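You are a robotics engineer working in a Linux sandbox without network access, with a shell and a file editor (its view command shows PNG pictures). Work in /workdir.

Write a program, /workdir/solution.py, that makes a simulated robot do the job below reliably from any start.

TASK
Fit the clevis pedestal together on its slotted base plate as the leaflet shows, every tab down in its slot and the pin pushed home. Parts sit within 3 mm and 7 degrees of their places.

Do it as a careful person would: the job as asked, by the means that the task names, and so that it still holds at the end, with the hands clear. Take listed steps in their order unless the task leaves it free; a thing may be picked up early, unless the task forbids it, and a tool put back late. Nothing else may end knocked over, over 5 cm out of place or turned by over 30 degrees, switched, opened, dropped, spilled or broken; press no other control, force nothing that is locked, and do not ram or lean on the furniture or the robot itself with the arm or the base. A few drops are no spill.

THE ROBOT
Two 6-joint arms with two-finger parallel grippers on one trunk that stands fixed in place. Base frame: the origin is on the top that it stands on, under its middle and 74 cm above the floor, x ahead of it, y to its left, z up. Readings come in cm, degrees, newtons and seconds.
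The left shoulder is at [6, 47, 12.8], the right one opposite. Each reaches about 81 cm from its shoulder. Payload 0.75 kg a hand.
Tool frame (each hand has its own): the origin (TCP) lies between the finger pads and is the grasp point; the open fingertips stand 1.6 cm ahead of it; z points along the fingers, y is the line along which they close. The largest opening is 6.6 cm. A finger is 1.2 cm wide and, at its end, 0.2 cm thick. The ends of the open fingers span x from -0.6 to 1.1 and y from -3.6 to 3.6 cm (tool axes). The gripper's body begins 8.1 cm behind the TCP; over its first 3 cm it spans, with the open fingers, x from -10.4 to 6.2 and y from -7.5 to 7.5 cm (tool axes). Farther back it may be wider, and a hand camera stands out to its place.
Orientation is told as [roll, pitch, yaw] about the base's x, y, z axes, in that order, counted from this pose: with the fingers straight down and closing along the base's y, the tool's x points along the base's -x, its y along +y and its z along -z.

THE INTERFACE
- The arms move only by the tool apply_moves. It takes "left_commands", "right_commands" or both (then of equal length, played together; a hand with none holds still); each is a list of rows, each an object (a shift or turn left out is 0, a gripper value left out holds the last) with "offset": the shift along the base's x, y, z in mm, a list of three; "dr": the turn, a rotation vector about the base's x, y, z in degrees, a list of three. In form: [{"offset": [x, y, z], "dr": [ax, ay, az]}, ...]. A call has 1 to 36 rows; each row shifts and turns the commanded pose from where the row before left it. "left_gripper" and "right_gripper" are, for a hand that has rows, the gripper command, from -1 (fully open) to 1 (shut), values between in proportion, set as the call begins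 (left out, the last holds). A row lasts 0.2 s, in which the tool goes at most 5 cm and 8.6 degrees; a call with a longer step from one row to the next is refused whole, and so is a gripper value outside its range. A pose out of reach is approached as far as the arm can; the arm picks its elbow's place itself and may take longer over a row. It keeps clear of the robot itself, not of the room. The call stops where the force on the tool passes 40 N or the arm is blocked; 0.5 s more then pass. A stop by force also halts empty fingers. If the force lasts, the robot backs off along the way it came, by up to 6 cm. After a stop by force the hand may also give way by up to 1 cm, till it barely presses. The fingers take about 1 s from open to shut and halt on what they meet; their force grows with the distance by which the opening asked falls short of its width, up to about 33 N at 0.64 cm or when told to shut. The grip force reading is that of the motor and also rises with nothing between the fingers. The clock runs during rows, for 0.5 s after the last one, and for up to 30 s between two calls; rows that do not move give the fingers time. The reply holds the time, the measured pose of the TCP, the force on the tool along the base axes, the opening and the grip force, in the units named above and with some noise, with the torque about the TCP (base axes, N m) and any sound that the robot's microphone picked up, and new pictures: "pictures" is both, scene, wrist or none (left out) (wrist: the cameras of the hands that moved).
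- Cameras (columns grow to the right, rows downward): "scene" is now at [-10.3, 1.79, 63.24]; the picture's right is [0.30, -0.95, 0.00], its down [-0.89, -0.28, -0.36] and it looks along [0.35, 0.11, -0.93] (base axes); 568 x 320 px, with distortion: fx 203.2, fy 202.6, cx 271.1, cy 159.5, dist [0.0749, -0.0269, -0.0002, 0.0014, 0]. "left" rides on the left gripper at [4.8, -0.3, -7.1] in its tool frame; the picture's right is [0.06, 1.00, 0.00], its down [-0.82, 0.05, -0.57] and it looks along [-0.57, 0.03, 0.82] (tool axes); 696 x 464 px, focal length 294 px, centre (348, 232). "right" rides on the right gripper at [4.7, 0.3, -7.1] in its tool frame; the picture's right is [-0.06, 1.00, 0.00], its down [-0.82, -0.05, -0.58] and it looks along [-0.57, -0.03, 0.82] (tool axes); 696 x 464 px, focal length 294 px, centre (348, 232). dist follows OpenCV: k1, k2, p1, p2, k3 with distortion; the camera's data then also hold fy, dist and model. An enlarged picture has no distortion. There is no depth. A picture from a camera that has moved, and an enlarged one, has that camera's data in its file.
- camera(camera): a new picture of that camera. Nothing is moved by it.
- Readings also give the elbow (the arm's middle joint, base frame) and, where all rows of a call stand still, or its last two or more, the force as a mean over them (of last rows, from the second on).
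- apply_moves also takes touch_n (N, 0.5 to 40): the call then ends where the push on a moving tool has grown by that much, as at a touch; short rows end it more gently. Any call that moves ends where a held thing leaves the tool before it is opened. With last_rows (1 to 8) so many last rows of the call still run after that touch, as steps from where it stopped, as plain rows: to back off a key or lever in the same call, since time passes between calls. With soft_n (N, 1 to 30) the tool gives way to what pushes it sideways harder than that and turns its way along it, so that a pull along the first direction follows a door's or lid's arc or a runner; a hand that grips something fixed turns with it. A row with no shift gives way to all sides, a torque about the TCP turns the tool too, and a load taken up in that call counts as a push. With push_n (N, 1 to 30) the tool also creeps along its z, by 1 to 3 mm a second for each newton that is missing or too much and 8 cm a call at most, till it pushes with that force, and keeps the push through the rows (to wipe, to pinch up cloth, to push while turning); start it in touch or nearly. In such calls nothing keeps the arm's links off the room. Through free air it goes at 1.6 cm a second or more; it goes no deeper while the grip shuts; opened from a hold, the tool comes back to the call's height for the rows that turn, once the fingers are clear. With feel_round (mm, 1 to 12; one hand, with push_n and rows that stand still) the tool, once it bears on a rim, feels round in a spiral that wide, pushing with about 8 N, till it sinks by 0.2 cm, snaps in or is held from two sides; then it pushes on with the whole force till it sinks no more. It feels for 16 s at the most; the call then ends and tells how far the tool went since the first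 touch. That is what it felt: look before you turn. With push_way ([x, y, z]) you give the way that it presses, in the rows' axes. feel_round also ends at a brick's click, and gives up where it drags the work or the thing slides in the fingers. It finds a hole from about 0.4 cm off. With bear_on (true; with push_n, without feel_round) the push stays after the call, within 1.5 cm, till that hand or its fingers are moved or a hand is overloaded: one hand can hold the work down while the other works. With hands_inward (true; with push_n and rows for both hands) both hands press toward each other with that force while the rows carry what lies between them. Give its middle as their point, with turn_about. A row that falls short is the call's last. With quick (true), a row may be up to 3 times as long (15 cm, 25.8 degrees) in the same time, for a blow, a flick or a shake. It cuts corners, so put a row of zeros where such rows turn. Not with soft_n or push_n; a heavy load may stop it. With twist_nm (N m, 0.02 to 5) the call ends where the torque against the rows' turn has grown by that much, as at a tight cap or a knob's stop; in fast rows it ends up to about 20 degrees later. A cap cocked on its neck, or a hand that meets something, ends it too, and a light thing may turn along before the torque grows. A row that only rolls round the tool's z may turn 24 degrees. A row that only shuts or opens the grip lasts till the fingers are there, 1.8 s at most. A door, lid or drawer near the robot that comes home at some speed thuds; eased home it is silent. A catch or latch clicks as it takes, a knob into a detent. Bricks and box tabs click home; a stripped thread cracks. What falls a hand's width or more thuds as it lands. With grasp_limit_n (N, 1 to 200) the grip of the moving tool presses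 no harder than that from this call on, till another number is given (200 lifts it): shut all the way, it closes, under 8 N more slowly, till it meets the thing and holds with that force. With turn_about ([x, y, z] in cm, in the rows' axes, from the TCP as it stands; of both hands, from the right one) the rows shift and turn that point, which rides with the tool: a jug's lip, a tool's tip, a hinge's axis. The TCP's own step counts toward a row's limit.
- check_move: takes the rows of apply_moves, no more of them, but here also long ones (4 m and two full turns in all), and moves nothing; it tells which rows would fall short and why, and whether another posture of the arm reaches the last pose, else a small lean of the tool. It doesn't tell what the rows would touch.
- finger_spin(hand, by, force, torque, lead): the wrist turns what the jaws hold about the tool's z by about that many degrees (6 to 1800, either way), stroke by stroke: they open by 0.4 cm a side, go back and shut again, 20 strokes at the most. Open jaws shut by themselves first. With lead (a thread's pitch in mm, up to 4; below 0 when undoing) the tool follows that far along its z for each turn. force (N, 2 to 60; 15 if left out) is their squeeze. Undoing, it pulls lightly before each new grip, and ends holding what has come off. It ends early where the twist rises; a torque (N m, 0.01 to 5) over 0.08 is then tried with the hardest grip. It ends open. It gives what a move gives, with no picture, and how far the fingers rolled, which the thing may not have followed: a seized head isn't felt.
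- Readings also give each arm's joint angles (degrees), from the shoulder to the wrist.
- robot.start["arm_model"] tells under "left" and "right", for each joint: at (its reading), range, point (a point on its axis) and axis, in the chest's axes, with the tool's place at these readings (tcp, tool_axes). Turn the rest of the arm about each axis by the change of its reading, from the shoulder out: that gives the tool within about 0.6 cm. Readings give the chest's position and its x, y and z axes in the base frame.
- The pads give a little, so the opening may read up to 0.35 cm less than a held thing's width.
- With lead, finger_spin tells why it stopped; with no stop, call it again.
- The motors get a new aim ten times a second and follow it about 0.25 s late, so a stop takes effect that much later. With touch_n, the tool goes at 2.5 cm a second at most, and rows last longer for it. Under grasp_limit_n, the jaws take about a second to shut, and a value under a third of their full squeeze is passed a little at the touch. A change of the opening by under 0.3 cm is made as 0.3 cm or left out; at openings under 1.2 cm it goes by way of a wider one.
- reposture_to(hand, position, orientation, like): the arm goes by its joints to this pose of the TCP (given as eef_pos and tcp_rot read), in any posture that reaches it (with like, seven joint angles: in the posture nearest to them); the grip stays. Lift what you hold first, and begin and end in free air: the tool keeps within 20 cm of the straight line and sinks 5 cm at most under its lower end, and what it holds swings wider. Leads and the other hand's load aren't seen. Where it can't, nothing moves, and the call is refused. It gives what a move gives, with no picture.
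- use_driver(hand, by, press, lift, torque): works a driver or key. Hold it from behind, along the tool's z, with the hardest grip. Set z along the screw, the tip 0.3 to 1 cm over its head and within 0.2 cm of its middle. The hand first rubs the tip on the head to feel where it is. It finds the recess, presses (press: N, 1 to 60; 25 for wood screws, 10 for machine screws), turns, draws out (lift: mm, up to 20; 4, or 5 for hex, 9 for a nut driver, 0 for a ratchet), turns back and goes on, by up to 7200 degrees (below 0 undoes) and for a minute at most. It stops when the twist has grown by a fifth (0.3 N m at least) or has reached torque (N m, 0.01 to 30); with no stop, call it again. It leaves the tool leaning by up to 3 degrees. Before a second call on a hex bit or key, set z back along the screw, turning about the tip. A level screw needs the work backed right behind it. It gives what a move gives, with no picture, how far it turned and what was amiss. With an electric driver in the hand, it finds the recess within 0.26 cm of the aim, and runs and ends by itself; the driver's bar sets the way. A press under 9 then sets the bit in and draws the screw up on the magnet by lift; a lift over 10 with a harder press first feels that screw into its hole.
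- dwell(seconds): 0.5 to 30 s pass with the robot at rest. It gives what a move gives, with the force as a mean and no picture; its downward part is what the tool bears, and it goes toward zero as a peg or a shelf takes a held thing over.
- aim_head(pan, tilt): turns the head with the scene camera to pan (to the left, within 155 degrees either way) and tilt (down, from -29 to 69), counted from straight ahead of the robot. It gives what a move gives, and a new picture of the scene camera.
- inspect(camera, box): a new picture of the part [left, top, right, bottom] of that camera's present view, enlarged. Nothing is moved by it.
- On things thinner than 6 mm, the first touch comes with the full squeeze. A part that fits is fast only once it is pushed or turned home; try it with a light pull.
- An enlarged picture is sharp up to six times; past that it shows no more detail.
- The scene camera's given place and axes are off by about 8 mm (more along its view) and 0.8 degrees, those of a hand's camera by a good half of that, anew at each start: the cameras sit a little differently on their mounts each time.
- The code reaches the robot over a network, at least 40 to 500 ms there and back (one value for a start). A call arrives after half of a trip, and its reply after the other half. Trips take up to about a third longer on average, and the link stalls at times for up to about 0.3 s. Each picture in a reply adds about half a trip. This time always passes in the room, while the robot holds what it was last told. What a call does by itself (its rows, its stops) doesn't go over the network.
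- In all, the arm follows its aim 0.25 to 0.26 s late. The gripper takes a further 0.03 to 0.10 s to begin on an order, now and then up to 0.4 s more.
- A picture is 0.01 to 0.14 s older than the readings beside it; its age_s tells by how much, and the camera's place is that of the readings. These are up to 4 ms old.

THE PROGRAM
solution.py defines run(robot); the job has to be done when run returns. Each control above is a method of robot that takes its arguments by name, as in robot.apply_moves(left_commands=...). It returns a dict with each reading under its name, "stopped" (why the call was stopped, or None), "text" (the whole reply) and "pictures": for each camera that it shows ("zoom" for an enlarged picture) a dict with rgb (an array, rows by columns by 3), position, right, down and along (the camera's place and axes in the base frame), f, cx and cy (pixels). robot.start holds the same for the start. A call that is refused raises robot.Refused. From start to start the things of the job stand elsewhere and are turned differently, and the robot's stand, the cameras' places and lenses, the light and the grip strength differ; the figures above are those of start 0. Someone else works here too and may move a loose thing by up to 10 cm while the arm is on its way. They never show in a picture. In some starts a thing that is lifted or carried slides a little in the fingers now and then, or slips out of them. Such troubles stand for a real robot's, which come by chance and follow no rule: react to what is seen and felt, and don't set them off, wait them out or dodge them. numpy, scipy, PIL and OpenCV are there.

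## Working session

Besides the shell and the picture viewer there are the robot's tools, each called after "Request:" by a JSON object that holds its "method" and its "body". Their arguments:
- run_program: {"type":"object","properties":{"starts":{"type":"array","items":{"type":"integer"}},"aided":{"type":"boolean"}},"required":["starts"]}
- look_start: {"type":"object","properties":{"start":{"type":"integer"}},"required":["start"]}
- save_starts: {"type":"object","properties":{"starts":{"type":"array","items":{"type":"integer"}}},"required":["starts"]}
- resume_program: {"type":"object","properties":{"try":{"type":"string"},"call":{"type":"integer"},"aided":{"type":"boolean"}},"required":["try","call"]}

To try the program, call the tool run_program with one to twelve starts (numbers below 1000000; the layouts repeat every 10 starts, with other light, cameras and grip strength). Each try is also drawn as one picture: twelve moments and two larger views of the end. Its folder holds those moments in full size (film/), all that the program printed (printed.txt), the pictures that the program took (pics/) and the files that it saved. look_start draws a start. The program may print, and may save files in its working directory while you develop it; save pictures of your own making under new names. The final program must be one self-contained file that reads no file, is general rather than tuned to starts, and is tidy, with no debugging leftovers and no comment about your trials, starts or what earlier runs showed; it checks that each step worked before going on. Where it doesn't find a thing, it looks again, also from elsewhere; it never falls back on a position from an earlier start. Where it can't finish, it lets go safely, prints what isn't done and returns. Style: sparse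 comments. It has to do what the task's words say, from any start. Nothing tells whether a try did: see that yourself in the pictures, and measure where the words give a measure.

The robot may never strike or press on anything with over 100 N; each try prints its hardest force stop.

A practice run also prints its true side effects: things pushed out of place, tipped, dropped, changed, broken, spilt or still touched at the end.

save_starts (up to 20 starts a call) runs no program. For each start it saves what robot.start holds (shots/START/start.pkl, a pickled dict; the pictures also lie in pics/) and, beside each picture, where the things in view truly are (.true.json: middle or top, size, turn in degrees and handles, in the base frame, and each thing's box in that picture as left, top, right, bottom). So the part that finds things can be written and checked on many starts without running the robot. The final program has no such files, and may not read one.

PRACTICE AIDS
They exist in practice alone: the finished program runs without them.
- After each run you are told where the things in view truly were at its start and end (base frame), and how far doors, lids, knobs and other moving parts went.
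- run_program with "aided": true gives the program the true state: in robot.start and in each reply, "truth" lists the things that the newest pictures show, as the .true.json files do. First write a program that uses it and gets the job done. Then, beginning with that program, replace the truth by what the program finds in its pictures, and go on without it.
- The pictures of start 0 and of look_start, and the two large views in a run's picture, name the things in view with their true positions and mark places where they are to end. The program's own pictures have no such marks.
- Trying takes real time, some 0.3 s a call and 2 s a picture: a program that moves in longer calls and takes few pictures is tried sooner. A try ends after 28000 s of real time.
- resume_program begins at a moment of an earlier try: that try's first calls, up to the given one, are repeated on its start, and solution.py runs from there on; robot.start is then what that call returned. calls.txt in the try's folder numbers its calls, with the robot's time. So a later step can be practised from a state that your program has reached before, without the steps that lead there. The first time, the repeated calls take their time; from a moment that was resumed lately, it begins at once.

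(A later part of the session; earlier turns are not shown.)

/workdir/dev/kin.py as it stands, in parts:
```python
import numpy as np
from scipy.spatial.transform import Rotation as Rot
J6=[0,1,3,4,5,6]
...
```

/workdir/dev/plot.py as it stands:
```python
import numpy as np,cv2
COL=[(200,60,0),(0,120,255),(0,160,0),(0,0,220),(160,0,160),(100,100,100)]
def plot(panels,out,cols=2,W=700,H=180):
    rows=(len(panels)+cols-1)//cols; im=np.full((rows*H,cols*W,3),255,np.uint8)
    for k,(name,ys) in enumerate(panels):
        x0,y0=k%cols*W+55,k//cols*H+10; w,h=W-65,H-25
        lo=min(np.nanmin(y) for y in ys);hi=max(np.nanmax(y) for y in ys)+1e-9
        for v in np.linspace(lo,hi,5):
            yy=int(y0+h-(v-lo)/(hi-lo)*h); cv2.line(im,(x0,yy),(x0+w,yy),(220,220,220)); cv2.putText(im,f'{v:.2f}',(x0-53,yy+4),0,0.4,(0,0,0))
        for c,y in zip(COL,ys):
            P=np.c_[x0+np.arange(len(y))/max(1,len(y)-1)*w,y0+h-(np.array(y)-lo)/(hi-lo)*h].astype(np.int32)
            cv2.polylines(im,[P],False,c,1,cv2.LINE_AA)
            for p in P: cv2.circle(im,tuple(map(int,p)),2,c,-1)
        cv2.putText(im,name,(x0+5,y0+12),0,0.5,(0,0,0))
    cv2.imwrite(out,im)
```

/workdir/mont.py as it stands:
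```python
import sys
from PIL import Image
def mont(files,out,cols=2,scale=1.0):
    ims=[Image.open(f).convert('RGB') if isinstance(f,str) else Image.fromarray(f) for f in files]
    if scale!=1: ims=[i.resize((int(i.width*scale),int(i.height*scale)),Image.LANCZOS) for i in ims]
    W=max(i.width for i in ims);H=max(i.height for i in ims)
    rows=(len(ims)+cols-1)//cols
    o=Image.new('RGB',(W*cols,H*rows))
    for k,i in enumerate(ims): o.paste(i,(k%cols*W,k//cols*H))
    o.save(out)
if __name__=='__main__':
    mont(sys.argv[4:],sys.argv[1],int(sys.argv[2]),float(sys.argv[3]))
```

```bash
cd /workdir; grep -n -B2 -A1 "stopped" runs/006_start8/printed.txt | head -16 | sed 's/  */ /g'; cat > dev/lp.py <<'E'
import pickle,sys
sys.path.insert(0,'/workdir')
from mont import mont
def pics(run):
    L=pickle.load(open(f'/workdir/runs/{run}/log.pkl','rb')); o={}; last=None
    for tag,cmd,r in L:
        if 'clock' in r: last=r
        for c,p in r['pictures'].items():
            if tag!='start': o[tag]=dict(p,read=last)
    return o
if __name__=='__main__':
    o=pics(sys.argv[1]); ks=[k for k in o if any(s in k for s in sys.argv[4:])]; print(ks)
    mont([o[k]['rgb'] for k in ks],'/workdir/pics/m.png',int(sys.argv[2]),float(sys.argv[3]))
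E
python3 dev/lp.py 006_start8 3 0.9 _side _own
```

```text
76-pick left 126.5 cmd [151.6 314.5 24.3] meas [149.8 314.4 27.3] err [-1.8 -0.1 3. ] [-0.5 0.3 -0.1] F [-0.9, -0.6, 0.8] 4.99 None
77-grip left 127.7 cmd [151.6 314.5 24.3] meas [150.6 314.9 26.5] err [-1. 0.4 2.2] [-0.6 0.3 -0.3] F [-1.3, 0.7, 7.8] 2.62 None
78:lift left 128.8 cmd [150. 315. 150.] meas [150.3 315.7 28.6] err [ 0.3 0.7 -121.4] [ 0. 0.5 -0.6] F [-0.8, 1.3, -0.3] 2.62 stopped in row 3 (left hand): the force on the tool passed its limit at 44 N (the readings are from after the stop); the commanded pose is now the measured one
79:show left 129.7 cmd [230. 50. 130.] meas [151. 313. 25.2] err [ -79. 263. -104.8] [ 2.5 1.7 -0.4] F [1.5, -2.6, -3.8] 2.66 stopped in row 2 (left hand): the force on the tool passed its limit at 50 N (the readings are from after the stop); the commanded pose is now the measured one
80-show left 131.5 cmd [230. 50. 130.] meas [152.5 312. 26. ] err [ -77.5 262. -104. ] [ 1.5 1.7 -3.6] F [3.2, -2.9, -5.1] 3.18 None
81-back left 132.5 cmd [150. 315. 150.] meas [139.5 353.1 33.5] err [ -10.5 38.1 -116.5] [ 0.8 1.7 28.4] F [0.8, -4.3, 4.7] 2.05 None
82-back left 133.3 cmd [150. 315. 150.] meas [139.7 353.7 33.4] err [ -10.3 38.7 -116.6] [ 0.8 1.5 28.3] F [2.3, -3.3, 4.2] 2.05 None
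83:down left 134.4 cmd [150. 315. 30.] meas [144.1 352.2 23.2] err [-5.9 37.2 -6.8] [ 0.4 0.8 28.1] F [-1.4, 2.1, 8.0] 1.87 stopped in row 2 (left hand): the force on the tool passed its limit at 50 N (the readings are from after the stop); the commanded pose is now the measured one
84-open left 136.2 cmd [150. 315. 30.] meas [143.1 351.2 24.5] err [-6.9 36.2 -5.5] [ 0.1 0.9 28.1] F [-0.8, -0.4, 2.0] 6.58 None
--
86-above left 138.9 cmd [136. 217. 130.] meas [129.7 257.9 119.8] err [ -6.3 40.9 -10.2] [ 1.2 0.8 28.7] F [-0.7, 2.5, -0.6] 6.58 None
87-pick left 140.3 cmd [136. 217. 30.] meas [131.3 255.5 25.5] err [-4.7 38.5 -4.5] [ 0.7 0.8 28.4] F [-0.2, 4.5, 5.9] 6.59 None
88:pick left 141.4 cmd [140.7 178.5 34.5] meas [132.6 253.6 24.2] err [ -8.1 75.1 -10.3] [ 3.3 1. 30.2] F [-0.5, 0.1, 3.5] 6.59 stopped in row 2 (left hand): the force on the tool passed its limit at 40 N (the readings are from after the stop); the commanded pose is now the measured one
89-grip left 147.0 cmd [140.7 178.5 34.5] meas [133.4 258. 24.4] err [ -7.3 79.5 -10.1] [ 3.9 0.6 30.8] F [-1.3, 5.2, 11.7] 3.46 None
--
93-back left 154.9 cmd [136. 217. 150.] meas [129.9 289.8 138.1] err [ -6.1 72.8 -11.9] [ 3.1 0.8 30.9] F [1.5, -2.4, -2.1] 0.43 None
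['long_side0', 'long_own', 'long_side35', 'cross_side0', 'cross_own', 'cross_side35', 'gusset_side0', 'gusset_own', 'gusset_side35', 'lug_side0', 'lug_own', 'lug_side35', 'boss_side0', 'boss_own', 'boss_side35', 'pin_side-90', 'pin_own', 'pin_side-55', 'top_side-90', 'top_own', 'top_side-55']
```

View /workdir/pics/m.png

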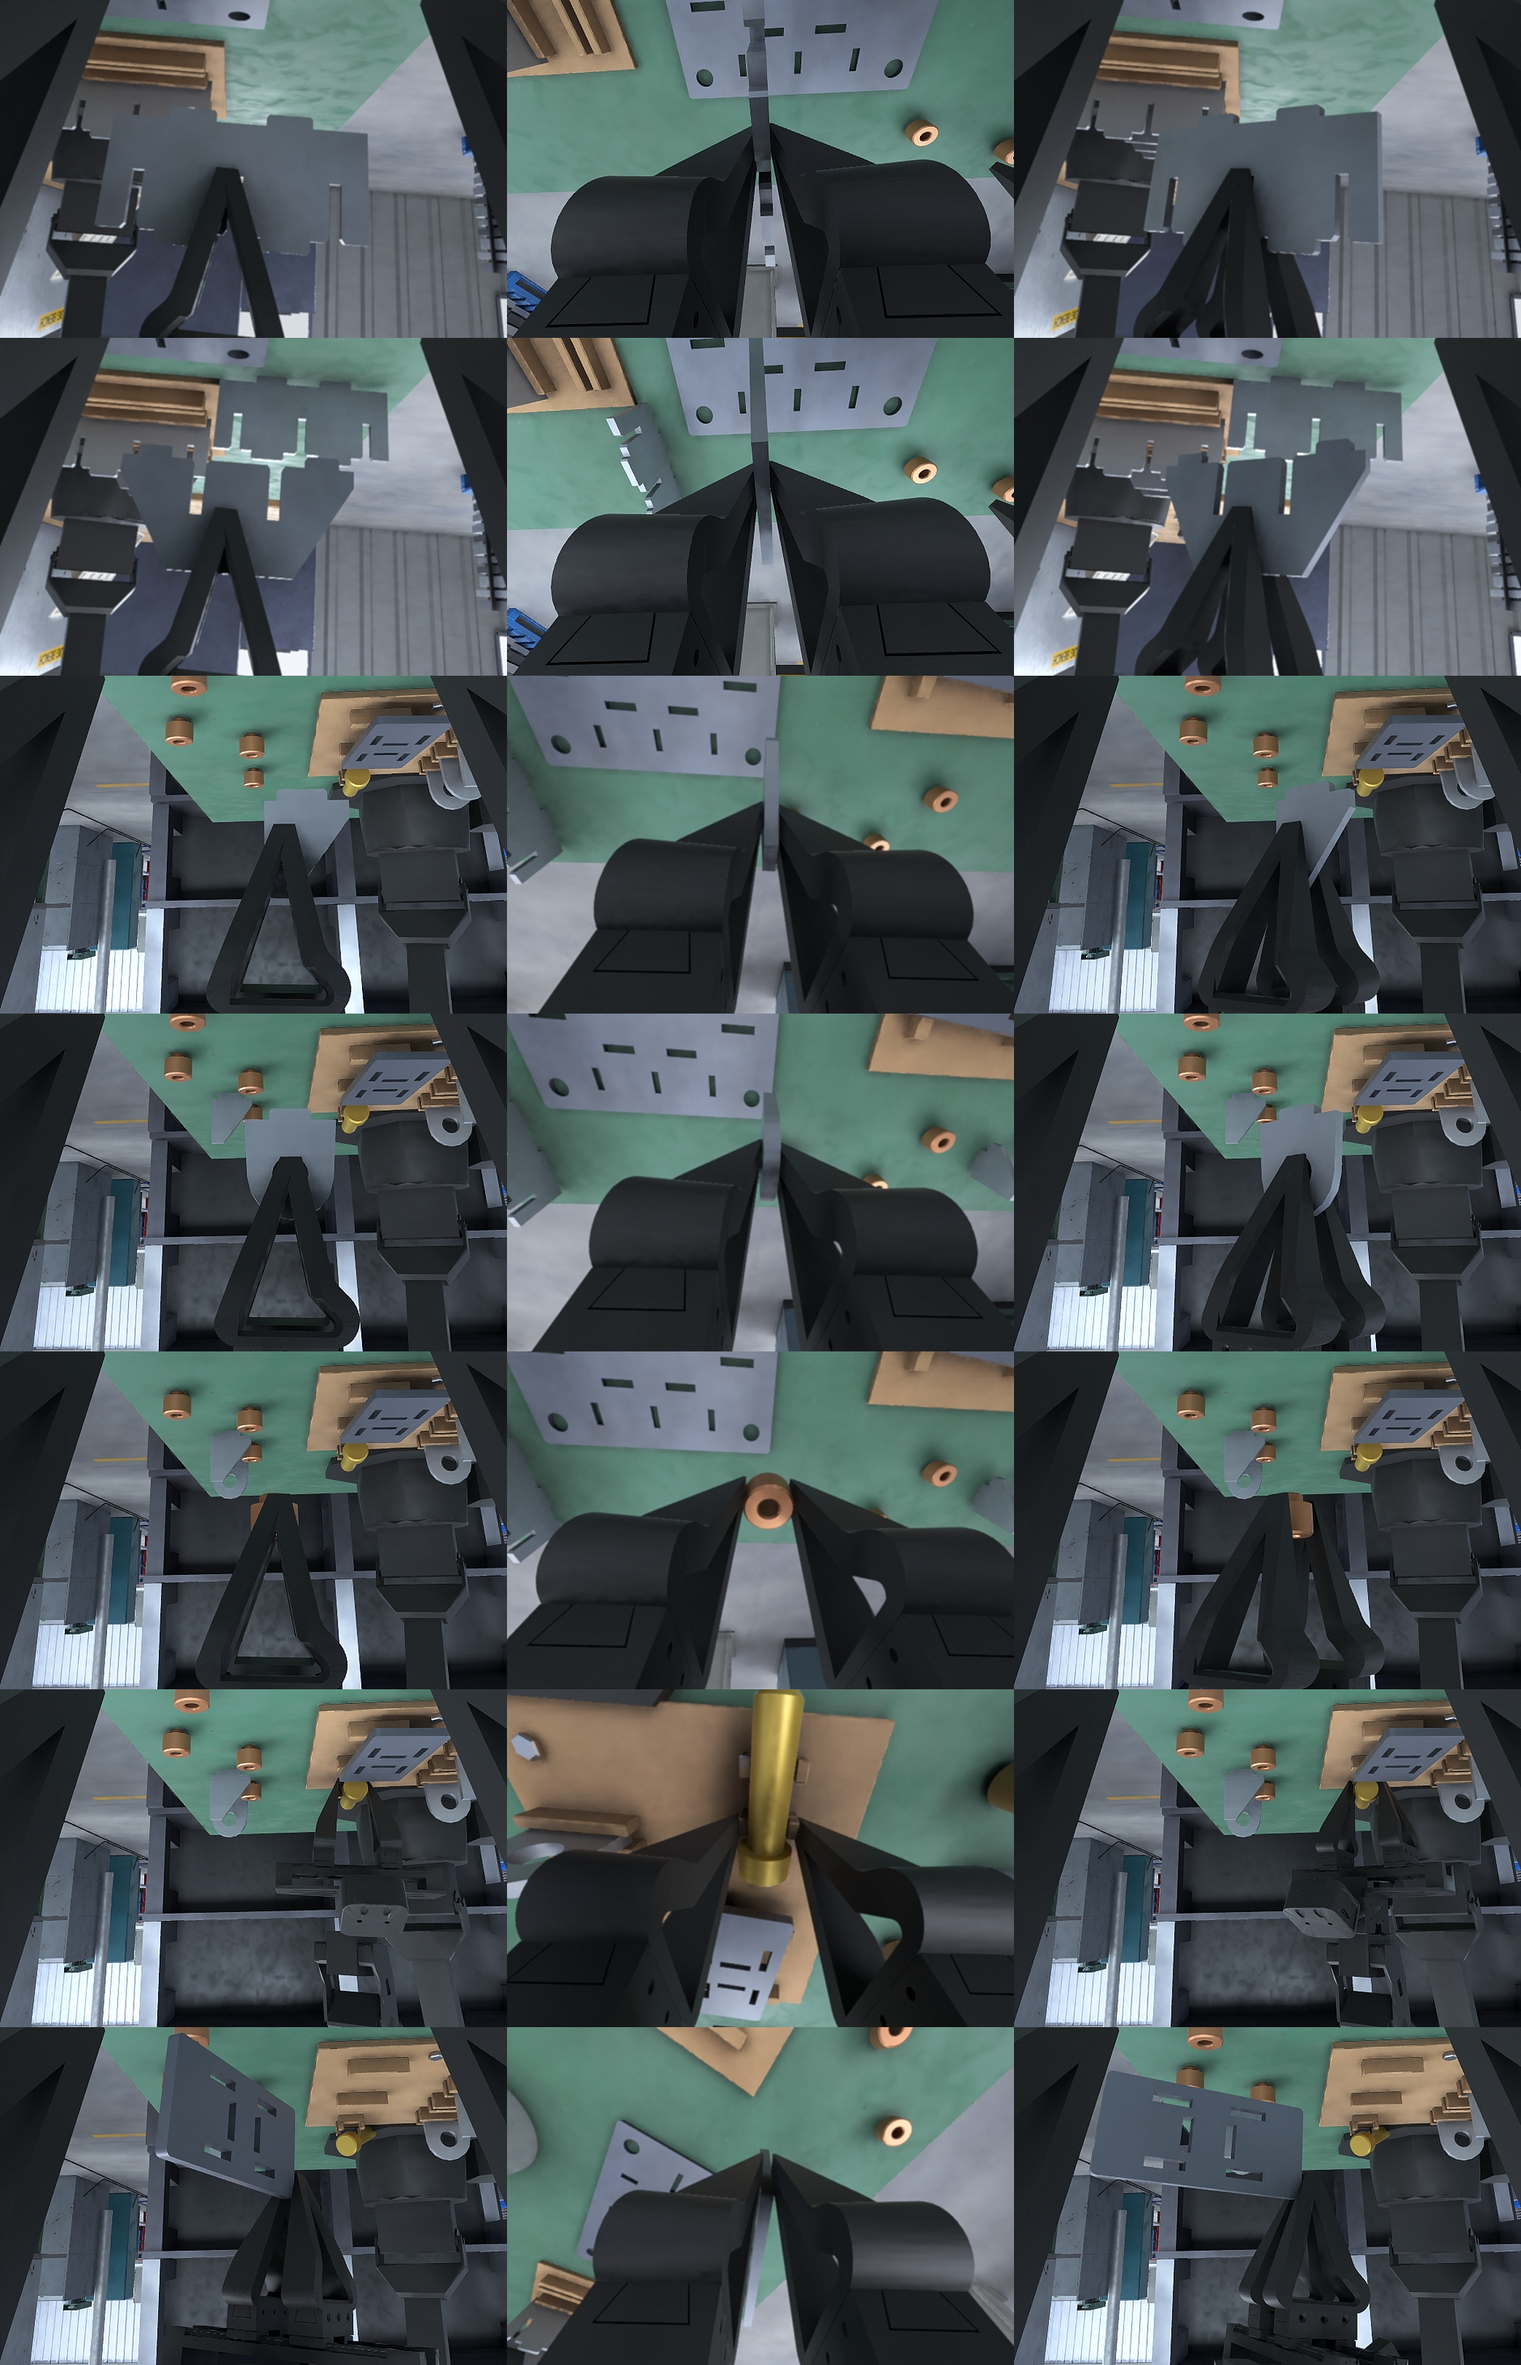

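```bash
cd /workdir
cat > dev/g.py <<'E'
import sys,cv2,numpy as np
from lp import *
def grid(im,box,s):
    x0,y0,x1,y1=box; c=cv2.resize(im[y0:y1,x0:x1],None,fx=s,fy=s,interpolation=cv2.INTER_CUBIC)
    c=(255*(c/255.)**0.7).astype(np.uint8)
    for x in range((x0+19)//20*20,x1,20):
        X=int((x-x0+.5)*s); cv2.line(c,(X,0),(X,8),(255,255,0)); cv2.putText(c,str(x),(X-12,20),0,0.4,(255,255,0))
        for y in range((y0+19)//20*20,y1,20): cv2.circle(c,(X,int((y-y0+.5)*s)),1,(255,255,0),-1)
    for y in range((y0+19)//20*20,y1,20): cv2.putText(c,str(y),(0,int((y-y0+.5)*s)+4),0,0.4,(255,255,0))
    return c
if __name__=='__main__':
    o=pics('006_start8')
    mont([grid(o['long_side0']['rgb'],(120,130,520,360),2.2),grid(o['cross_side0']['rgb'],(150,30,550,340),2.2),grid(o['gusset_side0']['rgb'],(340,140,500,300),4),grid(o['lug_side0']['rgb'],(320,120,480,290),4)],'/workdir/pics/m.png',2)
E
cd dev; python3 g.py
```

```text
(no output)
```

View /workdir/pics/m.png

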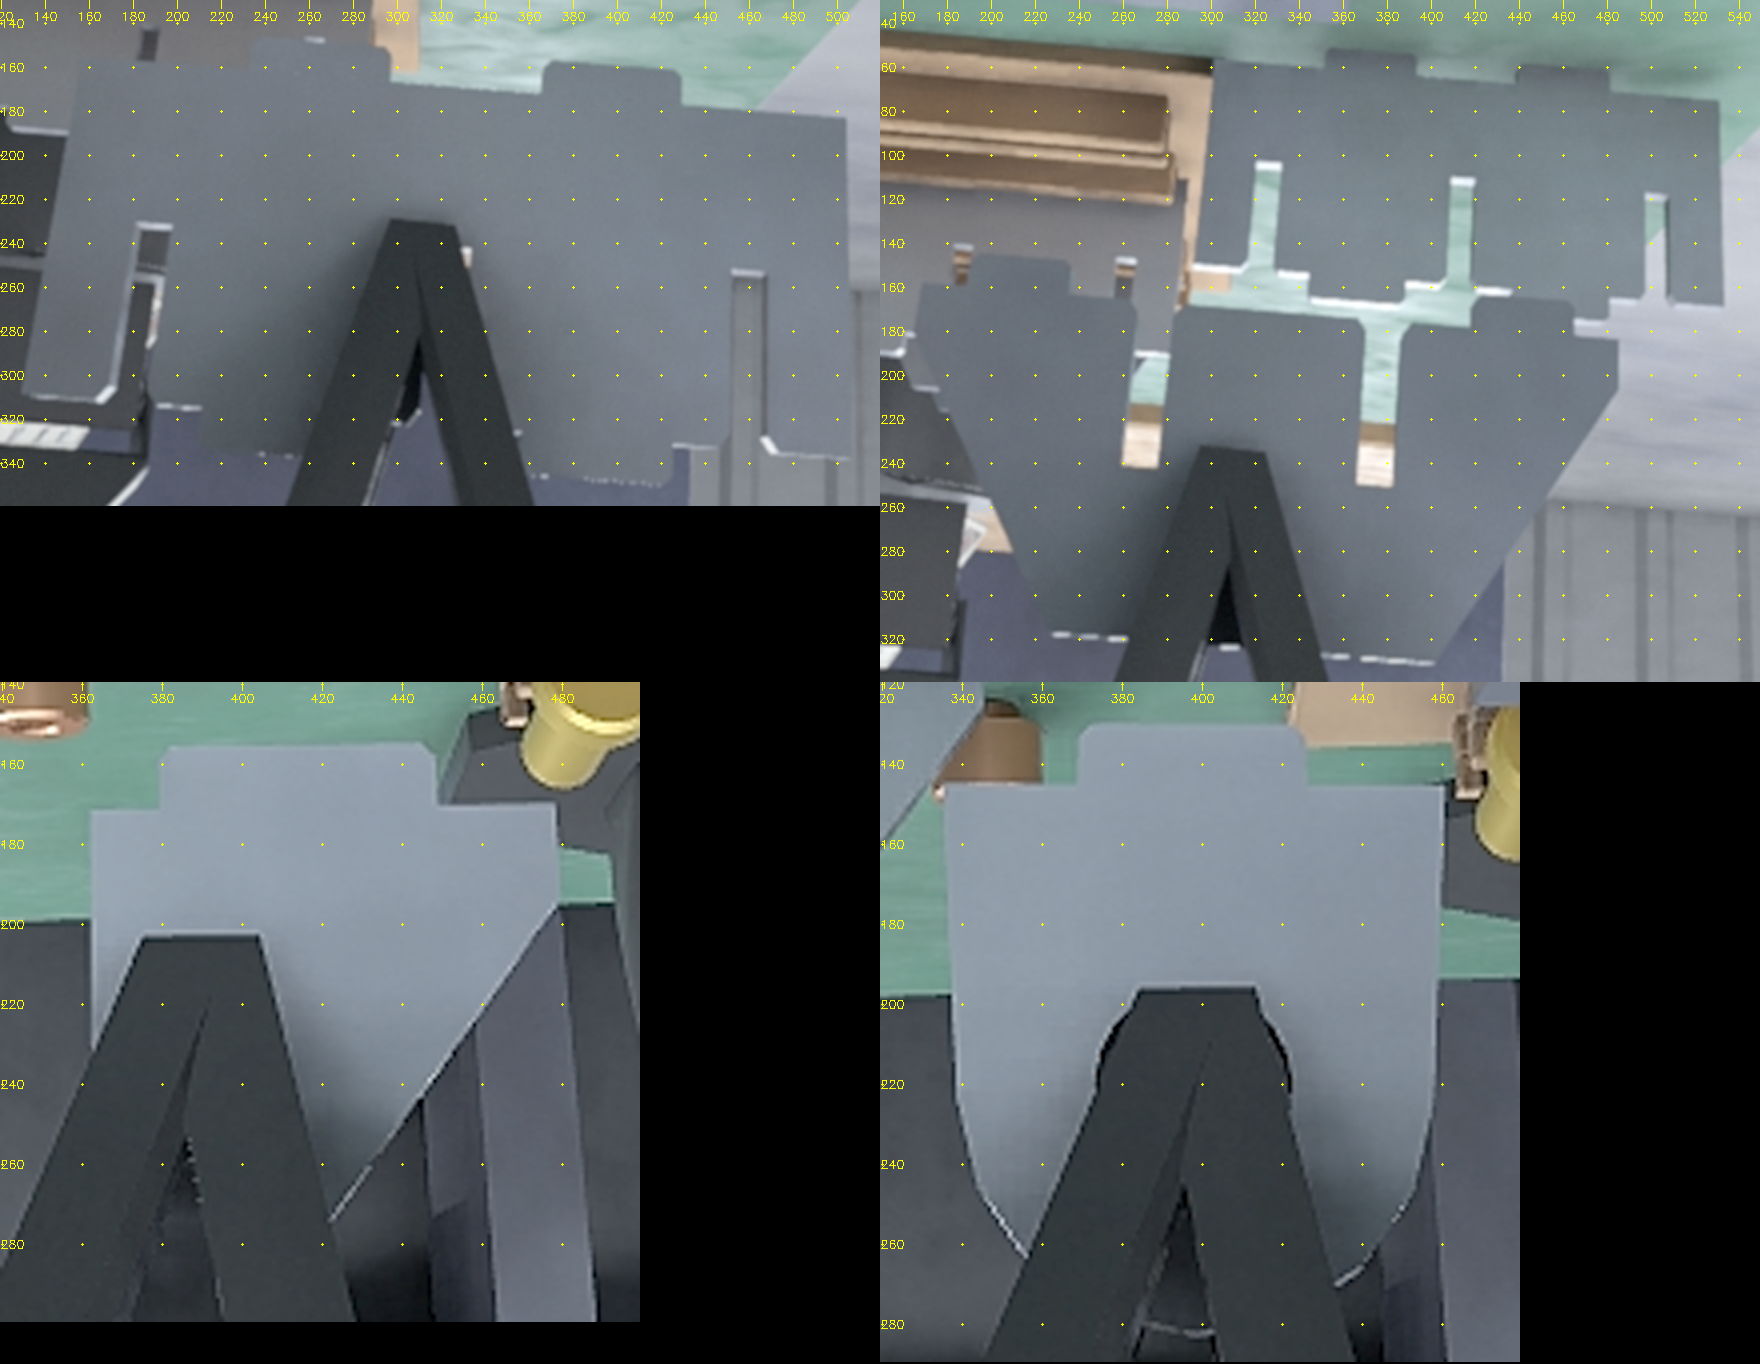

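```bash
mkdir -p /workdir/src; cd /workdir/src; cat > a_geom.py <<'E'
"""Fits the clevis pedestal together: edge models track the parts, one hand sets them, the other watches.

Lengths are in mm and angles in radians; poses are 4x4 matrices in the base frame.
"""
import cv2
import numpy as np
from scipy.spatial.transform import Rotation

DEG = np.pi / 180
X, Y, Z = np.eye(3)


# ---------------------------------------------------------------- geometry

def rot(w):
    return cv2.Rodrigues(np.asarray(w, float))[0]


def rotvec(R):
    return Rotation.from_matrix(R[:3, :3]).as_rotvec()


def pose(p=(0, 0, 0), R=None):
    T = np.eye(4)
    T[:3, 3] = p
    if R is not None:
        T[:3, :3] = R
    return T


def level(x, y, z, yaw=0.0):
    return pose((x, y, z), rot(Z * yaw))


def inv(T):
    return pose(-T[:3, :3].T @ T[:3, 3], T[:3, :3].T)


def carry(T, p):
    return np.asarray(p, float) @ T[:3, :3].T + T[:3, 3]


def shifted(T, d):
    return pose(T[:3, 3] + d, T[:3, :3])


def motion(twist, pivot):
    """The rigid motion that turns by twist[3:] about the pivot and shifts by twist[:3]."""
    R = rot(twist[3:])
    return pose(pivot + twist[:3] - R @ pivot, R)


def gap(A, B):
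    """Shift and turn that lead from pose B to pose A."""
    return np.r_[A[:3, 3] - B[:3, 3], rotvec(A[:3, :3] @ B[:3, :3].T)]


def yaw_of(T):
    return np.arctan2(T[1, 0], T[0, 0])


def wrap(a, period=2 * np.pi):
    return (a + period / 2) % period - period / 2


def norm(v):
    return float(np.linalg.norm(v))


def unit(v):
    return v / (np.linalg.norm(v, axis=-1, keepdims=True) + 1e-12)


def spread(mm, degrees, axes=None):
    """Square root of a pose covariance with these deviations along and about the axes."""
    R = np.eye(3) if axes is None else axes[:3, :3]
    sigma = np.r_[np.ones(3) * mm, np.ones(3) * degrees * DEG]
    return (np.kron(np.eye(2), R) * sigma)[:, sigma > 0]


E
cat > b_shape.py <<'E'
# ---------------------------------------------------------------- shapes

FLAT = np.eye(3)
UPRIGHT = np.array([X, Z, -Y]).T
LENGTHWISE = np.array([Y, Z, X]).T


class Prism:
    """An outline with holes, drawn out from w0 to w1 along the third of its axes."""
    CELL = 0.2

    def __init__(self, loops, w0, w1, axes=FLAT, step=2.0, rims=(True, True)):
        self.loops = [np.array(loop, float) for loop in loops]
        self.w, self.axes, self.step, self.rims = (w0, w1), axes, step, rims
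        self.low = np.r_[self.loops[0].min(0), w0]
        self.high = np.r_[self.loops[0].max(0), w1]
        size = np.ceil((self.high - self.low)[:2] / self.CELL).astype(int) + 3
        mask = np.zeros(size[::-1], np.uint8)
        for k, loop in enumerate(self.loops):
            corners = np.round(((loop - self.low[:2]) / self.CELL + 1) * 16).astype(np.int32)
            cv2.fillPoly(mask, [corners], int(k == 0), shift=4)
        self.solid = cv2.erode(mask, np.ones((3, 3), np.uint8), iterations=2).astype(bool)

    def edges(self):
        """Rows of point, tangent, both faces' normals, length and kind (0 convex, 1 concave, 2 smooth)."""
        rows = []
        for k, loop in enumerate(self.loops):
            after = np.roll(loop, -1, 0)
            if (np.sum(loop[:, 0] * after[:, 1] - loop[:, 1] * after[:, 0]) > 0) != (k == 0):
                loop = loop[::-1]
            sides = np.roll(loop, -1, 0) - loop
            for a, side, before in zip(loop, sides, np.roll(sides, 1, 0)):
                t, s = unit(side), unit(before)
                n = max(1, round(norm(side) / self.step))
                for i in range(n):
                    for w, up, shown in zip(self.w, (-1, 1), self.rims):
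                        if shown:
                            rows.append([*(a + side * (i + 0.5) / n), w, *t, 0, 0, 0, up,
                                         t[1], -t[0], 0, norm(side) / n, 0])
                kind = 2 if s @ t > np.cos(30 * DEG) else int(s[0] * t[1] < s[1] * t[0])
                depth = self.w[1] - self.w[0]
                n = max(1, round(depth / self.step))
                for i in range(n):
                    rows.append([*a, self.w[0] + depth * (i + 0.5) / n, 0, 0, 1, s[1], -s[0], 0,
                                 t[1], -t[0], 0, depth / n, kind])
        rows = np.array(rows)
        rows[:, :12] = (rows[:, :12].reshape(-1, 4, 3) @ self.axes.T).reshape(-1, 12)
        return rows

    def hides(self, eye, points):
        eye = eye @ self.axes
        ray = points @ self.axes - eye
        ray[np.abs(ray) < 1e-9] = 1e-9
        a, b = (self.low + 0.2 - eye) / ray, (self.high - 0.2 - eye) / ray
        near = np.maximum(np.minimum(a, b).max(1), 0)
        far = np.minimum(np.maximum(a, b).min(1), 1 - 0.5 / np.linalg.norm(ray, axis=1))
        hidden = near < far
        if hidden.any():
            t = near[hidden, None] + (far - near)[hidden, None] * np.linspace(0, 1, 20)
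            cell = ((eye[:2] + t[..., None] * ray[hidden, None, :2] - self.low[:2]) / self.CELL + 1.5).astype(int)
            hidden[hidden] = self.solid[cell[..., 1], cell[..., 0]].any(1)
        return hidden


class Hull:
    """A convex body that only hides what lies behind it."""

    def __init__(self, corners, margin=0.0):
        planes = np.unique(ConvexHull(corners).equations.round(5), axis=0)
        self.normals, self.offsets = planes[:, :3], planes[:, 3] - margin

    def edges(self):
        return np.zeros((0, 14))

    def hides(self, eye, points):
        rate = (points - eye) @ self.normals.T
        rate[np.abs(rate) < 1e-9] = 1e-9
        t = -(self.normals @ eye + self.offsets) / rate
        return np.where(rate < 0, t, 0).max(1) < np.where(rate > 0, t, 1).min(1).clip(None, 1)


class Shape:
    def __init__(self, *solids):
        self.solids = solids
        self.rows = np.vstack([solid.edges() for solid in solids])

    def outline(self, eye):
        """Points, tangents and lengths of the edges that are turned toward the eye."""
        rows = self.rows
        to_eye = eye - rows[:, :3]
        a, b = (to_eye * rows[:, 6:9]).sum(1) > 0, (to_eye * rows[:, 9:12]).sum(1) > 0
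        rows = rows[np.choose(rows[:, 13].astype(int), [a | b, a & b, a ^ b])]
        return rows[:, :3], rows[:, 3:6], rows[:, 12]


class Body:
    def __init__(self, shape, T, name=''):
        self.shape, self.T, self.name = shape, T, name

    @property
    def at(self):
        return self.T[:3, 3]

    def hides(self, eye, points):
        back = inv(self.T)
        eye, points = carry(back, eye), carry(back, points)
        return np.any([solid.hides(eye, points) for solid in self.shape.solids], axis=0)


def arc(x, y, rx, ry, start, end, n):
    a = np.linspace(start, end, n) * DEG
    return list(zip(x + rx * np.cos(a), y + ry * np.sin(a)))


def circle(x, y, r, n=32):
    return arc(x, y, r, r, 0, 360, n + 1)[:-1]


def box(x, y, w, h):
    return [(x - w / 2, y - h / 2), (x + w / 2, y - h / 2), (x + w / 2, y + h / 2), (x - w / 2, y + h / 2)]


def rounded(w, h, r):
    corners = [(1, 1), (-1, 1), (-1, -1), (1, -1)]
    return [p for k, (i, j) in enumerate(corners)
            for p in arc(i * (w / 2 - r), j * (h / 2 - r), r, r, 90 * k, 90 * k + 90, 5)]


def tab(x, width, z, reach, chamfer=1.2):
    """Outline of a tab on the edge at z, from left to right."""
    a, b, c = x - width / 2, x + width / 2, z + reach - np.sign(reach) * chamfer
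    return [(a, z), (a, c), (a + chamfer, z + reach), (b - chamfer, z + reach), (b, c), (b, z)]


def notch(x, width, z, end, lead=2.0):
    a, b, c = x - width / 2, x + width / 2, z + np.sign(end - z) * lead
    return [(a - lead, z), (a, c), (a, end), (b, end), (b, c), (b + lead, z)]


E
sed -i 's/^from scipy.spatial.transform/from scipy.spatial import ConvexHull\nfrom scipy.spatial.transform/' a_geom.py
cat > d_vision.py <<'E'
# ---------------------------------------------------------------- seeing

BINS = 8


class View:
    """A picture, its camera and its edges."""

    def __init__(self, picture):
        self.rgb = np.ascontiguousarray(picture['rgb'])
        self.f, self.centre = picture['f'], np.array([picture['cx'], picture['cy']]) - 0.5
        axes = np.array([picture['right'], picture['down'], picture['along']]).T
        self.told = pose(np.array(picture['position']) * 10, Rotation.from_matrix(axes).as_matrix())
        self.T = self.told.copy()
        self.size = np.array(self.rgb.shape[1::-1])
        tone = cv2.GaussianBlur(np.log(self.rgb.astype(np.float32) + 30), (0, 0), 0.7)
        self.gx = cv2.Scharr(tone, cv2.CV_32F, 1, 0, scale=1 / 32)
        self.gy = cv2.Scharr(tone, cv2.CV_32F, 0, 1, scale=1 / 32)
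        self.faint = max(0.008, 2.5 * float(np.median(np.linalg.norm(self.gx[::3, ::3], axis=2))))
        self._distances = None

    @property
    def eye(self):
        return self.T[:3, 3]

    def project(self, points):
        p = carry(inv(self.T), points)
        return p[..., :2] / np.maximum(p[..., 2:], 1) * self.f + self.centre

    def on_plane(self, pixel, z):
        pixel = np.asarray(pixel, float)
        ray = np.concatenate([(pixel - self.centre) / self.f, np.ones_like(pixel[..., :1])], -1) @ self.T[:3, :3].T
        return self.eye + ray * (z - self.eye[2]) / ray[..., 2:]

    def distances(self):
        """For each direction of edge, every pixel's distance to the nearest such edge."""
        if self._distances is None:
            add = np.ones((1, 3), np.float32)
            xx, yy, xy = (cv2.transform(a * b, add) for a, b in
                          ((self.gx, self.gx), (self.gy, self.gy), (self.gx, self.gy)))
            angle = 0.5 * np.arctan2(2 * xy, xx - yy)
            strength = np.sqrt(np.hypot(xx - yy, 2 * xy)) * (100 / self.faint)
            edge = cv2.Canny((strength * np.cos(angle)).astype(np.int16), (strength * np.sin(angle)).astype(np.int16),
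                             90, 170, L2gradient=True) > 0
            rows, cols = np.nonzero(edge)
            maps = []
            for k in range(BINS):
                alike = np.abs(wrap(angle[rows, cols] - k * np.pi / BINS, np.pi)) < 0.9 * np.pi / BINS
                clear = np.ones(edge.shape, np.uint8)
                clear[rows[alike], cols[alike]] = 0
                maps.append(cv2.distanceTransform(clear, cv2.DIST_L2, 3))
            self._distances = np.minimum(np.array(maps), 99)
        return self._distances

    def crossings(self, pixels, normals, reach, count=3):
        """Offsets and weights of the clearest edges along each normal."""
        steps = np.arange(-reach - 1, reach + 1.5, 0.5)
        along = normals[:, ::-1] * [-1, 1]
        grid = (pixels[:, None, None] + along[:, None, None] * np.array([-1.0, 0, 1])[:, None, None]
                + normals[:, None, None] * steps[:, None]).astype(np.float32).reshape(len(pixels), -1, 2)
        gx, gy = (cv2.remap(g, grid, None, cv2.INTER_CUBIC).reshape(len(pixels), 3, -1, 3).mean(1)
                  for g in (self.gx, self.gy))
        nx, ny = normals[:, 0, None, None], normals[:, 1, None, None]
        across = np.linalg.norm(gx * nx + gy * ny, axis=2)
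        askew = np.linalg.norm(gx * ny - gy * nx, axis=2)[:, 1:-1]
        a, b, c = across[:, :-2], across[:, 1:-1], across[:, 2:]
        nearby = cv2.dilate(across, np.ones((1, 13), np.uint8))[:, 1:-1]
        height = np.where((b > a) & (b >= c) & (b > 1.5 * askew) & (b > 0.3 * nearby), b, 0)
        offset = steps[1:-1] + 0.25 * (a - c) / np.minimum(a - 2 * b + c, -1e-9) * (height > 0)
        best = np.argsort(-height, axis=1)[:, :count]
        height = (np.take_along_axis(height, best, 1) / self.faint) ** 3
        return np.take_along_axis(offset, best, 1), height / (height + 1)


class Trace:
    """The visible edge points of some bodies in one view, and how they move with the bodies."""

    def __init__(self, view, bodies, others, limit=900):
        self.view = view
        parts = []
        for body in bodies:
            p, t, length = body.shape.outline(carry(inv(body.T), view.eye))
            parts.append(np.c_[carry(body.T, p), t @ body.T[:3, :3].T, length])
        rows = np.vstack(parts)
        pixels = view.project(rows[:, :3])
        ahead = (rows[:, :3] - view.eye) @ view.T[:3, 2] > 15
        rows = rows[ahead & (pixels > 4).all(1) & (pixels < view.size - 5).all(1)]
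        for body in list(bodies) + list(others):
            if len(rows):
                rows = rows[~body.hides(view.eye, rows[:, :3])]
        if len(rows) > limit:
            rows = rows[np.random.default_rng(0).choice(len(rows), limit, replace=False)]
        self.points, self.tangents, self.lengths = rows[:, :3], rows[:, 3:6], rows[:, 6]

    def place(self, move, pivot):
        """Pixels, normals, weights and the pixels' derivatives by a twist about the pivot."""
        view = self.view
        points = carry(move, self.points)
        R = view.T[:3, :3]
        p = (points - view.eye) @ R
        depth = np.maximum(p[:, 2:], 5)
        flat = p[:, :2] / depth
        shift = (R.T[None, :2] - flat[:, :, None] * R[:, 2]) * (view.f / depth)[:, :, None]
        along = np.einsum('nij,nj->ni', shift, self.tangents @ move[:3, :3].T)
        weights = np.minimum(np.linalg.norm(along, axis=1) * self.lengths / 4, 1)
        rates = np.concatenate([shift, np.cross((points - pivot)[:, None], shift)], axis=2)
        return flat * view.f + view.centre, unit(along)[:, ::-1] * [1, -1], weights, rates


class Fit:
    """A motion that lays models on their pictures: its share of matched edge, amount and covariance."""

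    def __init__(self, move, z, share=0.0, amount=0.0, score=-1e9, cov=None, shares=()):
        self.move, self.z, self.share, self.amount = move, z, share, amount
        self.score, self.cov, self.shares = score, cov, shares


def guesses(traces, S, pivot, count, rounds=5, crowd=1200):
    """Distinct promising motions, by annealed sampling on the edge distance maps."""
    rng = np.random.default_rng(1)
    data = []
    for trace in traces:
        pixels, normals, weights, rates = trace.place(np.eye(4), pivot)
        pick = rng.permutation(len(pixels))[:200]
        bins = np.round(np.arctan2(normals[pick, 1], normals[pick, 0]) * BINS / np.pi).astype(int) % BINS
        data.append((trace.view, pixels[pick].astype(np.float32), (rates[pick] @ S).astype(np.float32), bins,
                     (weights[pick] * len(pixels) / len(pick)).astype(np.float32)))
    total = sum(d[4].sum() for d in data)
    metric = sum(np.einsum('nik,nil,n->kl', d[2], d[2], d[4]) for d in data) / total
    gains, ways = np.linalg.eigh(metric)
    gains = np.sqrt(np.maximum(gains, 1e-9))

    def cost(z, cap):
        value = 0.004 * (z ** 2).sum(1)
        for view, pixels, rates, bins, weights in data:
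            u, v = ((pixels[:, k] + z.astype(np.float32) @ rates[:, k].T + 0.5).clip(0, view.size[k] - 1)
                    .astype(np.int32) for k in (0, 1))
            found = view.distances().ravel()[(bins * view.size[1] + v) * view.size[0] + u]
            value += np.minimum(found, cap) @ weights / (cap * total)
        return value

    z = rng.normal(size=(2 * crowd, S.shape[1])) * 1.2
    z[0] = 0
    for k, cap in enumerate(np.geomspace(np.clip(0.7 * gains.max(), 3, 14), 2.5, rounds)):
        z = z[np.argsort(cost(z, cap))[:400]]
        seen, kept = z @ ways * gains, []
        free = np.ones(len(z), bool)
        while free.any() and len(kept) < (count if k == rounds - 1 else 24):
            kept.append(int(free.argmax()))
            free &= np.linalg.norm(seen - seen[kept[-1]], axis=1) > 0.6 * cap
        z = z[kept]
        if k < rounds - 1:
            noise = rng.normal(size=(crowd, len(gains))) * np.minimum(0.25 * cap / gains, 0.6) @ ways.T
            z = np.vstack([z, z[(len(z) * rng.random(crowd) ** 1.5).astype(int)] + noise])
    return list(z)


def polish(traces, S, pivot, z):
    """Robust least squares on the edges near the guess z."""
    for reach, widths in ((5, (2.2, 1.6, 1.2)), (3, (1.0, 0.8, 0.7, 0.6))):
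        rates, offsets, strengths, weights = [], [], [], []
        for trace in traces:
            pixels, normals, w, rate = trace.place(motion(S @ z, pivot), pivot + (S @ z)[:3])
            found = trace.view.crossings(pixels, normals, reach)
            rates.append(np.einsum('ni,nij->nj', normals, rate) @ S)
            offsets.append(found[0])
            strengths.append(found[1])
            weights.append(w)
        ends = np.cumsum([len(w) for w in weights])[:-1]
        rates, offsets, strengths, weights = map(np.concatenate, (rates, offsets, strengths, weights))
        step = np.zeros_like(z)
        for width in widths:
            near = strengths * np.exp(-0.5 * ((offsets - (rates @ step)[:, None]) / width) ** 2)
            belief = near / (near.sum(1, keepdims=True) + 0.2) * weights[:, None] * 0.4 / width ** 2
            info = rates.T @ (rates * belief.sum(1)[:, None]) + np.eye(len(z))
            step = np.linalg.solve(info, rates.T @ (belief * offsets).sum(1) - z)
        z = z + step
    match = weights * (strengths * np.exp(-0.5 * ((offsets - (rates @ step)[:, None]) / 0.9) ** 2)).max(1)
    shares = [m.sum() / w.sum() for m, w in zip(np.split(match, ends), np.split(weights, ends))]
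    return Fit(motion(S @ z, pivot), z, match.sum() / weights.sum(), match.sum(),
               match.sum() - 0.7 * z @ z, S @ np.linalg.inv(info) @ S.T, shares)


def fit(views, bodies, others, S, pivot=None, tries=4, **search):
    """The motion of the bodies, within the spread S, that suits all views best."""
    pivot = bodies[0].at.copy() if pivot is None else pivot
    others = [body for body in others if body not in bodies]
    traces = [t for t in (Trace(view, bodies, others) for view in views) if len(t.points) > 5]
    zero = np.zeros(S.shape[1])
    if not traces:
        return Fit(np.eye(4), zero, cov=S @ S.T)
    starts = [zero] + (guesses(traces, S, pivot, tries, **search) if tries else [])
    return max((polish(traces, S, pivot, z) for z in starts), key=lambda found: found.score)


E
cd ../dev; cat > lib.py <<'E'
import glob
_src=''.join(open(f).read() for f in sorted(glob.glob('/workdir/src/[a-y]_*.py')))
open('/tmp/_lib.py','w').write(_src)
exec(compile(_src,'/tmp/_lib.py','exec'))
import sys,pickle,time,json
sys.path.insert(0,'/workdir')
from mont import mont
np.set_printoptions(suppress=True,precision=2,linewidth=200)
def draw(view,bodies,others=(),s=2,crop=None,gamma=0.75):
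    im=cv2.resize((255*(view.rgb/255.)**gamma).astype(np.uint8),None,fx=s,fy=s,interpolation=cv2.INTER_CUBIC); allp=[]
    for k,b in enumerate(bodies):
        t=Trace(view,[b],[o for o in list(bodies)+list(others) if o is not b],limit=5000)
        for p in view.project(t.points):
            q=(p+.5)*s-.5; allp.append(q); cv2.circle(im,tuple((q*16).round().astype(int)),14,[(255,0,0),(255,255,0),(0,255,255),(255,0,255)][k%4],-1,cv2.LINE_AA,4)
    if crop and allp:
        a=np.maximum(np.min(allp,0)-crop,0).astype(int);b=(np.max(allp,0)+crop).astype(int); im=im[a[1]:b[1],a[0]:b[0]]
    return np.ascontiguousarray(im)
E
cat > geo1.py <<'E'
from lib import *
from lp import pics
def geofit(make,par,views,Ts,others=None,fixed=(),it=6):
    names=[k for k in par if k not in fixed]; par=dict(par)
    for n in range(it):
        sh=make(par); D=[]
        for k in names:
            for e in (0.002,-0.002):
                s2=make({**par,k:par[k]+e})
                if s2.rows.shape==sh.rows.shape and abs(s2.rows[:,:3]-sh.rows[:,:3]).max()<0.05: break
            else: print('bad',k)
            D.append((s2.rows[:,:3]-sh.rows[:,:3])/e)
        D=np.array(D); A=[];b=[];W=[]
        from scipy.spatial import cKDTree
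        tree=cKDTree(sh.rows[:,:3]); wd=max(0.6,2.0*0.7**n)
        for i,v in enumerate(views):
            B=Body(sh,Ts[i]); t=Trace(v,[B],others[i] if others else [],limit=9000)
            idx=tree.query(carry(inv(B.T),t.points))[1]
            px,nn,w,r=t.place(np.eye(4),B.at); off,st=v.crossings(px,nn,4)
            near=st*np.exp(-.5*(off/wd)**2); bel=near/(near.sum(1,keepdims=True)+.2)*w[:,None]
            Jp=np.einsum('ni,nij->nj',nn,r); Jg=np.einsum('nj,knj->nk',Jp[:,:3],D[:,idx]@B.T[:3,:3].T)
            row=np.zeros((len(px),len(names)+6*len(views))); row[:,:len(names)]=Jg; row[:,len(names)+6*i:][:,:6]=Jp
            A.append(row);W.append(bel.sum(1));b.append((bel*off).sum(1)/(bel.sum(1)+1e-9))
        A=np.vstack(A);W=np.concatenate(W);b=np.concatenate(b)
        H=A.T@(A*W[:,None])+np.diag(np.r_[np.ones(len(names))*.5,np.tile([.05]*3+[100]*3,len(views))]); x=np.linalg.solve(H,A.T@(W*b))
        for k,d in zip(names,x): par[k]+=d
        for i in range(len(views)): Ts[i]=motion(x[len(names)+6*i:][:6],Ts[i][:3,3])@Ts[i]
    sd=np.sqrt(np.diag(np.linalg.inv(H)))*0.4
    print('rms',np.sqrt((W*b*b).sum()/W.sum()).round(2),' '.join(f'{k}={par[k]:.2f}({s:.2f})' for k,s in zip(names,sd)))
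    return par,make(par)
def pnp(v,obj,img):
    K=np.array([[v.f,0,v.centre[0]],[0,v.f,v.centre[1]],[0,0,1]])
    ok,r,t=cv2.solvePnP(np.float64(obj),np.float64(img),K,None,flags=cv2.SOLVEPNP_SQPNP)
    return v.T@pose(t.ravel(),rot(r.ravel()))
def mkbase(p):
    L=[rounded(p['L'],p['W'],p['r'])]
    L+=[box(i*p['lx'],j*p['ly'],p['ll'],p['lw']) for i in(-1,1) for j in(-1,1)]
    L+=[box(i*p['cx'],j*p['cy'],p['cw'],p['cl']) for i in(-1,0,1) for j in(-1,1)]
    L+=[box(i*p['gx'],0,p['gl'],p['gw']) for i in(-1,1)]
    L+=[circle(i*p['hx'],j*p['hy'],p['hr']) for i in(-1,1) for j in(-1,1)]
    return Shape(Prism(L,-p['t'],0))
if __name__=='__main__':
    par=dict(L=190,W=130.1,r=4.1,lx=22,ly=18,ll=22.6,lw=5.6,cx=45,cy=40,cw=5.6,cl=16.6,gx=66,gl=24.6,gw=5.6,hx=78,hy=48,hr=7.3,t=6.1)
    L=pickle.load(open('../runs/005_start8/log.pkl','rb'))
    vs=[View(L[-2][2]['pictures']['right']),View(L[-1][2]['pictures']['zoom'])]
    o=pics('006_start8'); vs+=[View(o['fing_right_-1']),View(o['fing_left_-1'])]
    sh=mkbase(par);Ts=[]
    for v in vs:
        B=Body(sh,level(173,-23,6,90*DEG)); t0=time.time()
        f=fit([v],[B],[],spread(5,3),pivot=carry(v.T,[0,0,85]),crowd=3000,rounds=7); Ts.append(f.move@B.T); print(time.time()-t0,f.share,f.z)
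    par,sh=geofit(mkbase,par,vs,Ts,fixed=('L',))
    mont([draw(v,[Body(sh,T)],s=1.4) for v,T in zip(vs,Ts)],'../pics/m.png',2)
E
python3 geo1.py
```

```text
0.2835667133331299 0.8096736579581179 [-0.08 -0.81 -0.48 -0.26  0.34 -0.21]
0.23269104957580566 0.7528921538617865 [-0.1  -0.81 -0.47 -0.26  0.32 -0.21]
0.22728300094604492 0.8121058992763869 [-0.33 -0.95 -0.51 -0.2   0.4  -0.18]
0.2259359359741211 0.67983424569464 [ 0.87 -1.49 -0.59 -0.31 -0.66 -0.09]
rms 0.3 W=129.98(0.06) r=3.49(0.18) lx=22.98(0.02) ly=18.02(0.01) ll=22.40(0.04) lw=5.49(0.02) cx=44.94(0.02) cy=39.97(0.02) cw=5.33(0.02) cl=16.52(0.03) gx=65.94(0.05) gl=24.35(0.09) gw=5.57(0.04) hx=77.91(0.03) hy=47.95(0.03) hr=7.10(0.01) t=5.87(0.04)
```

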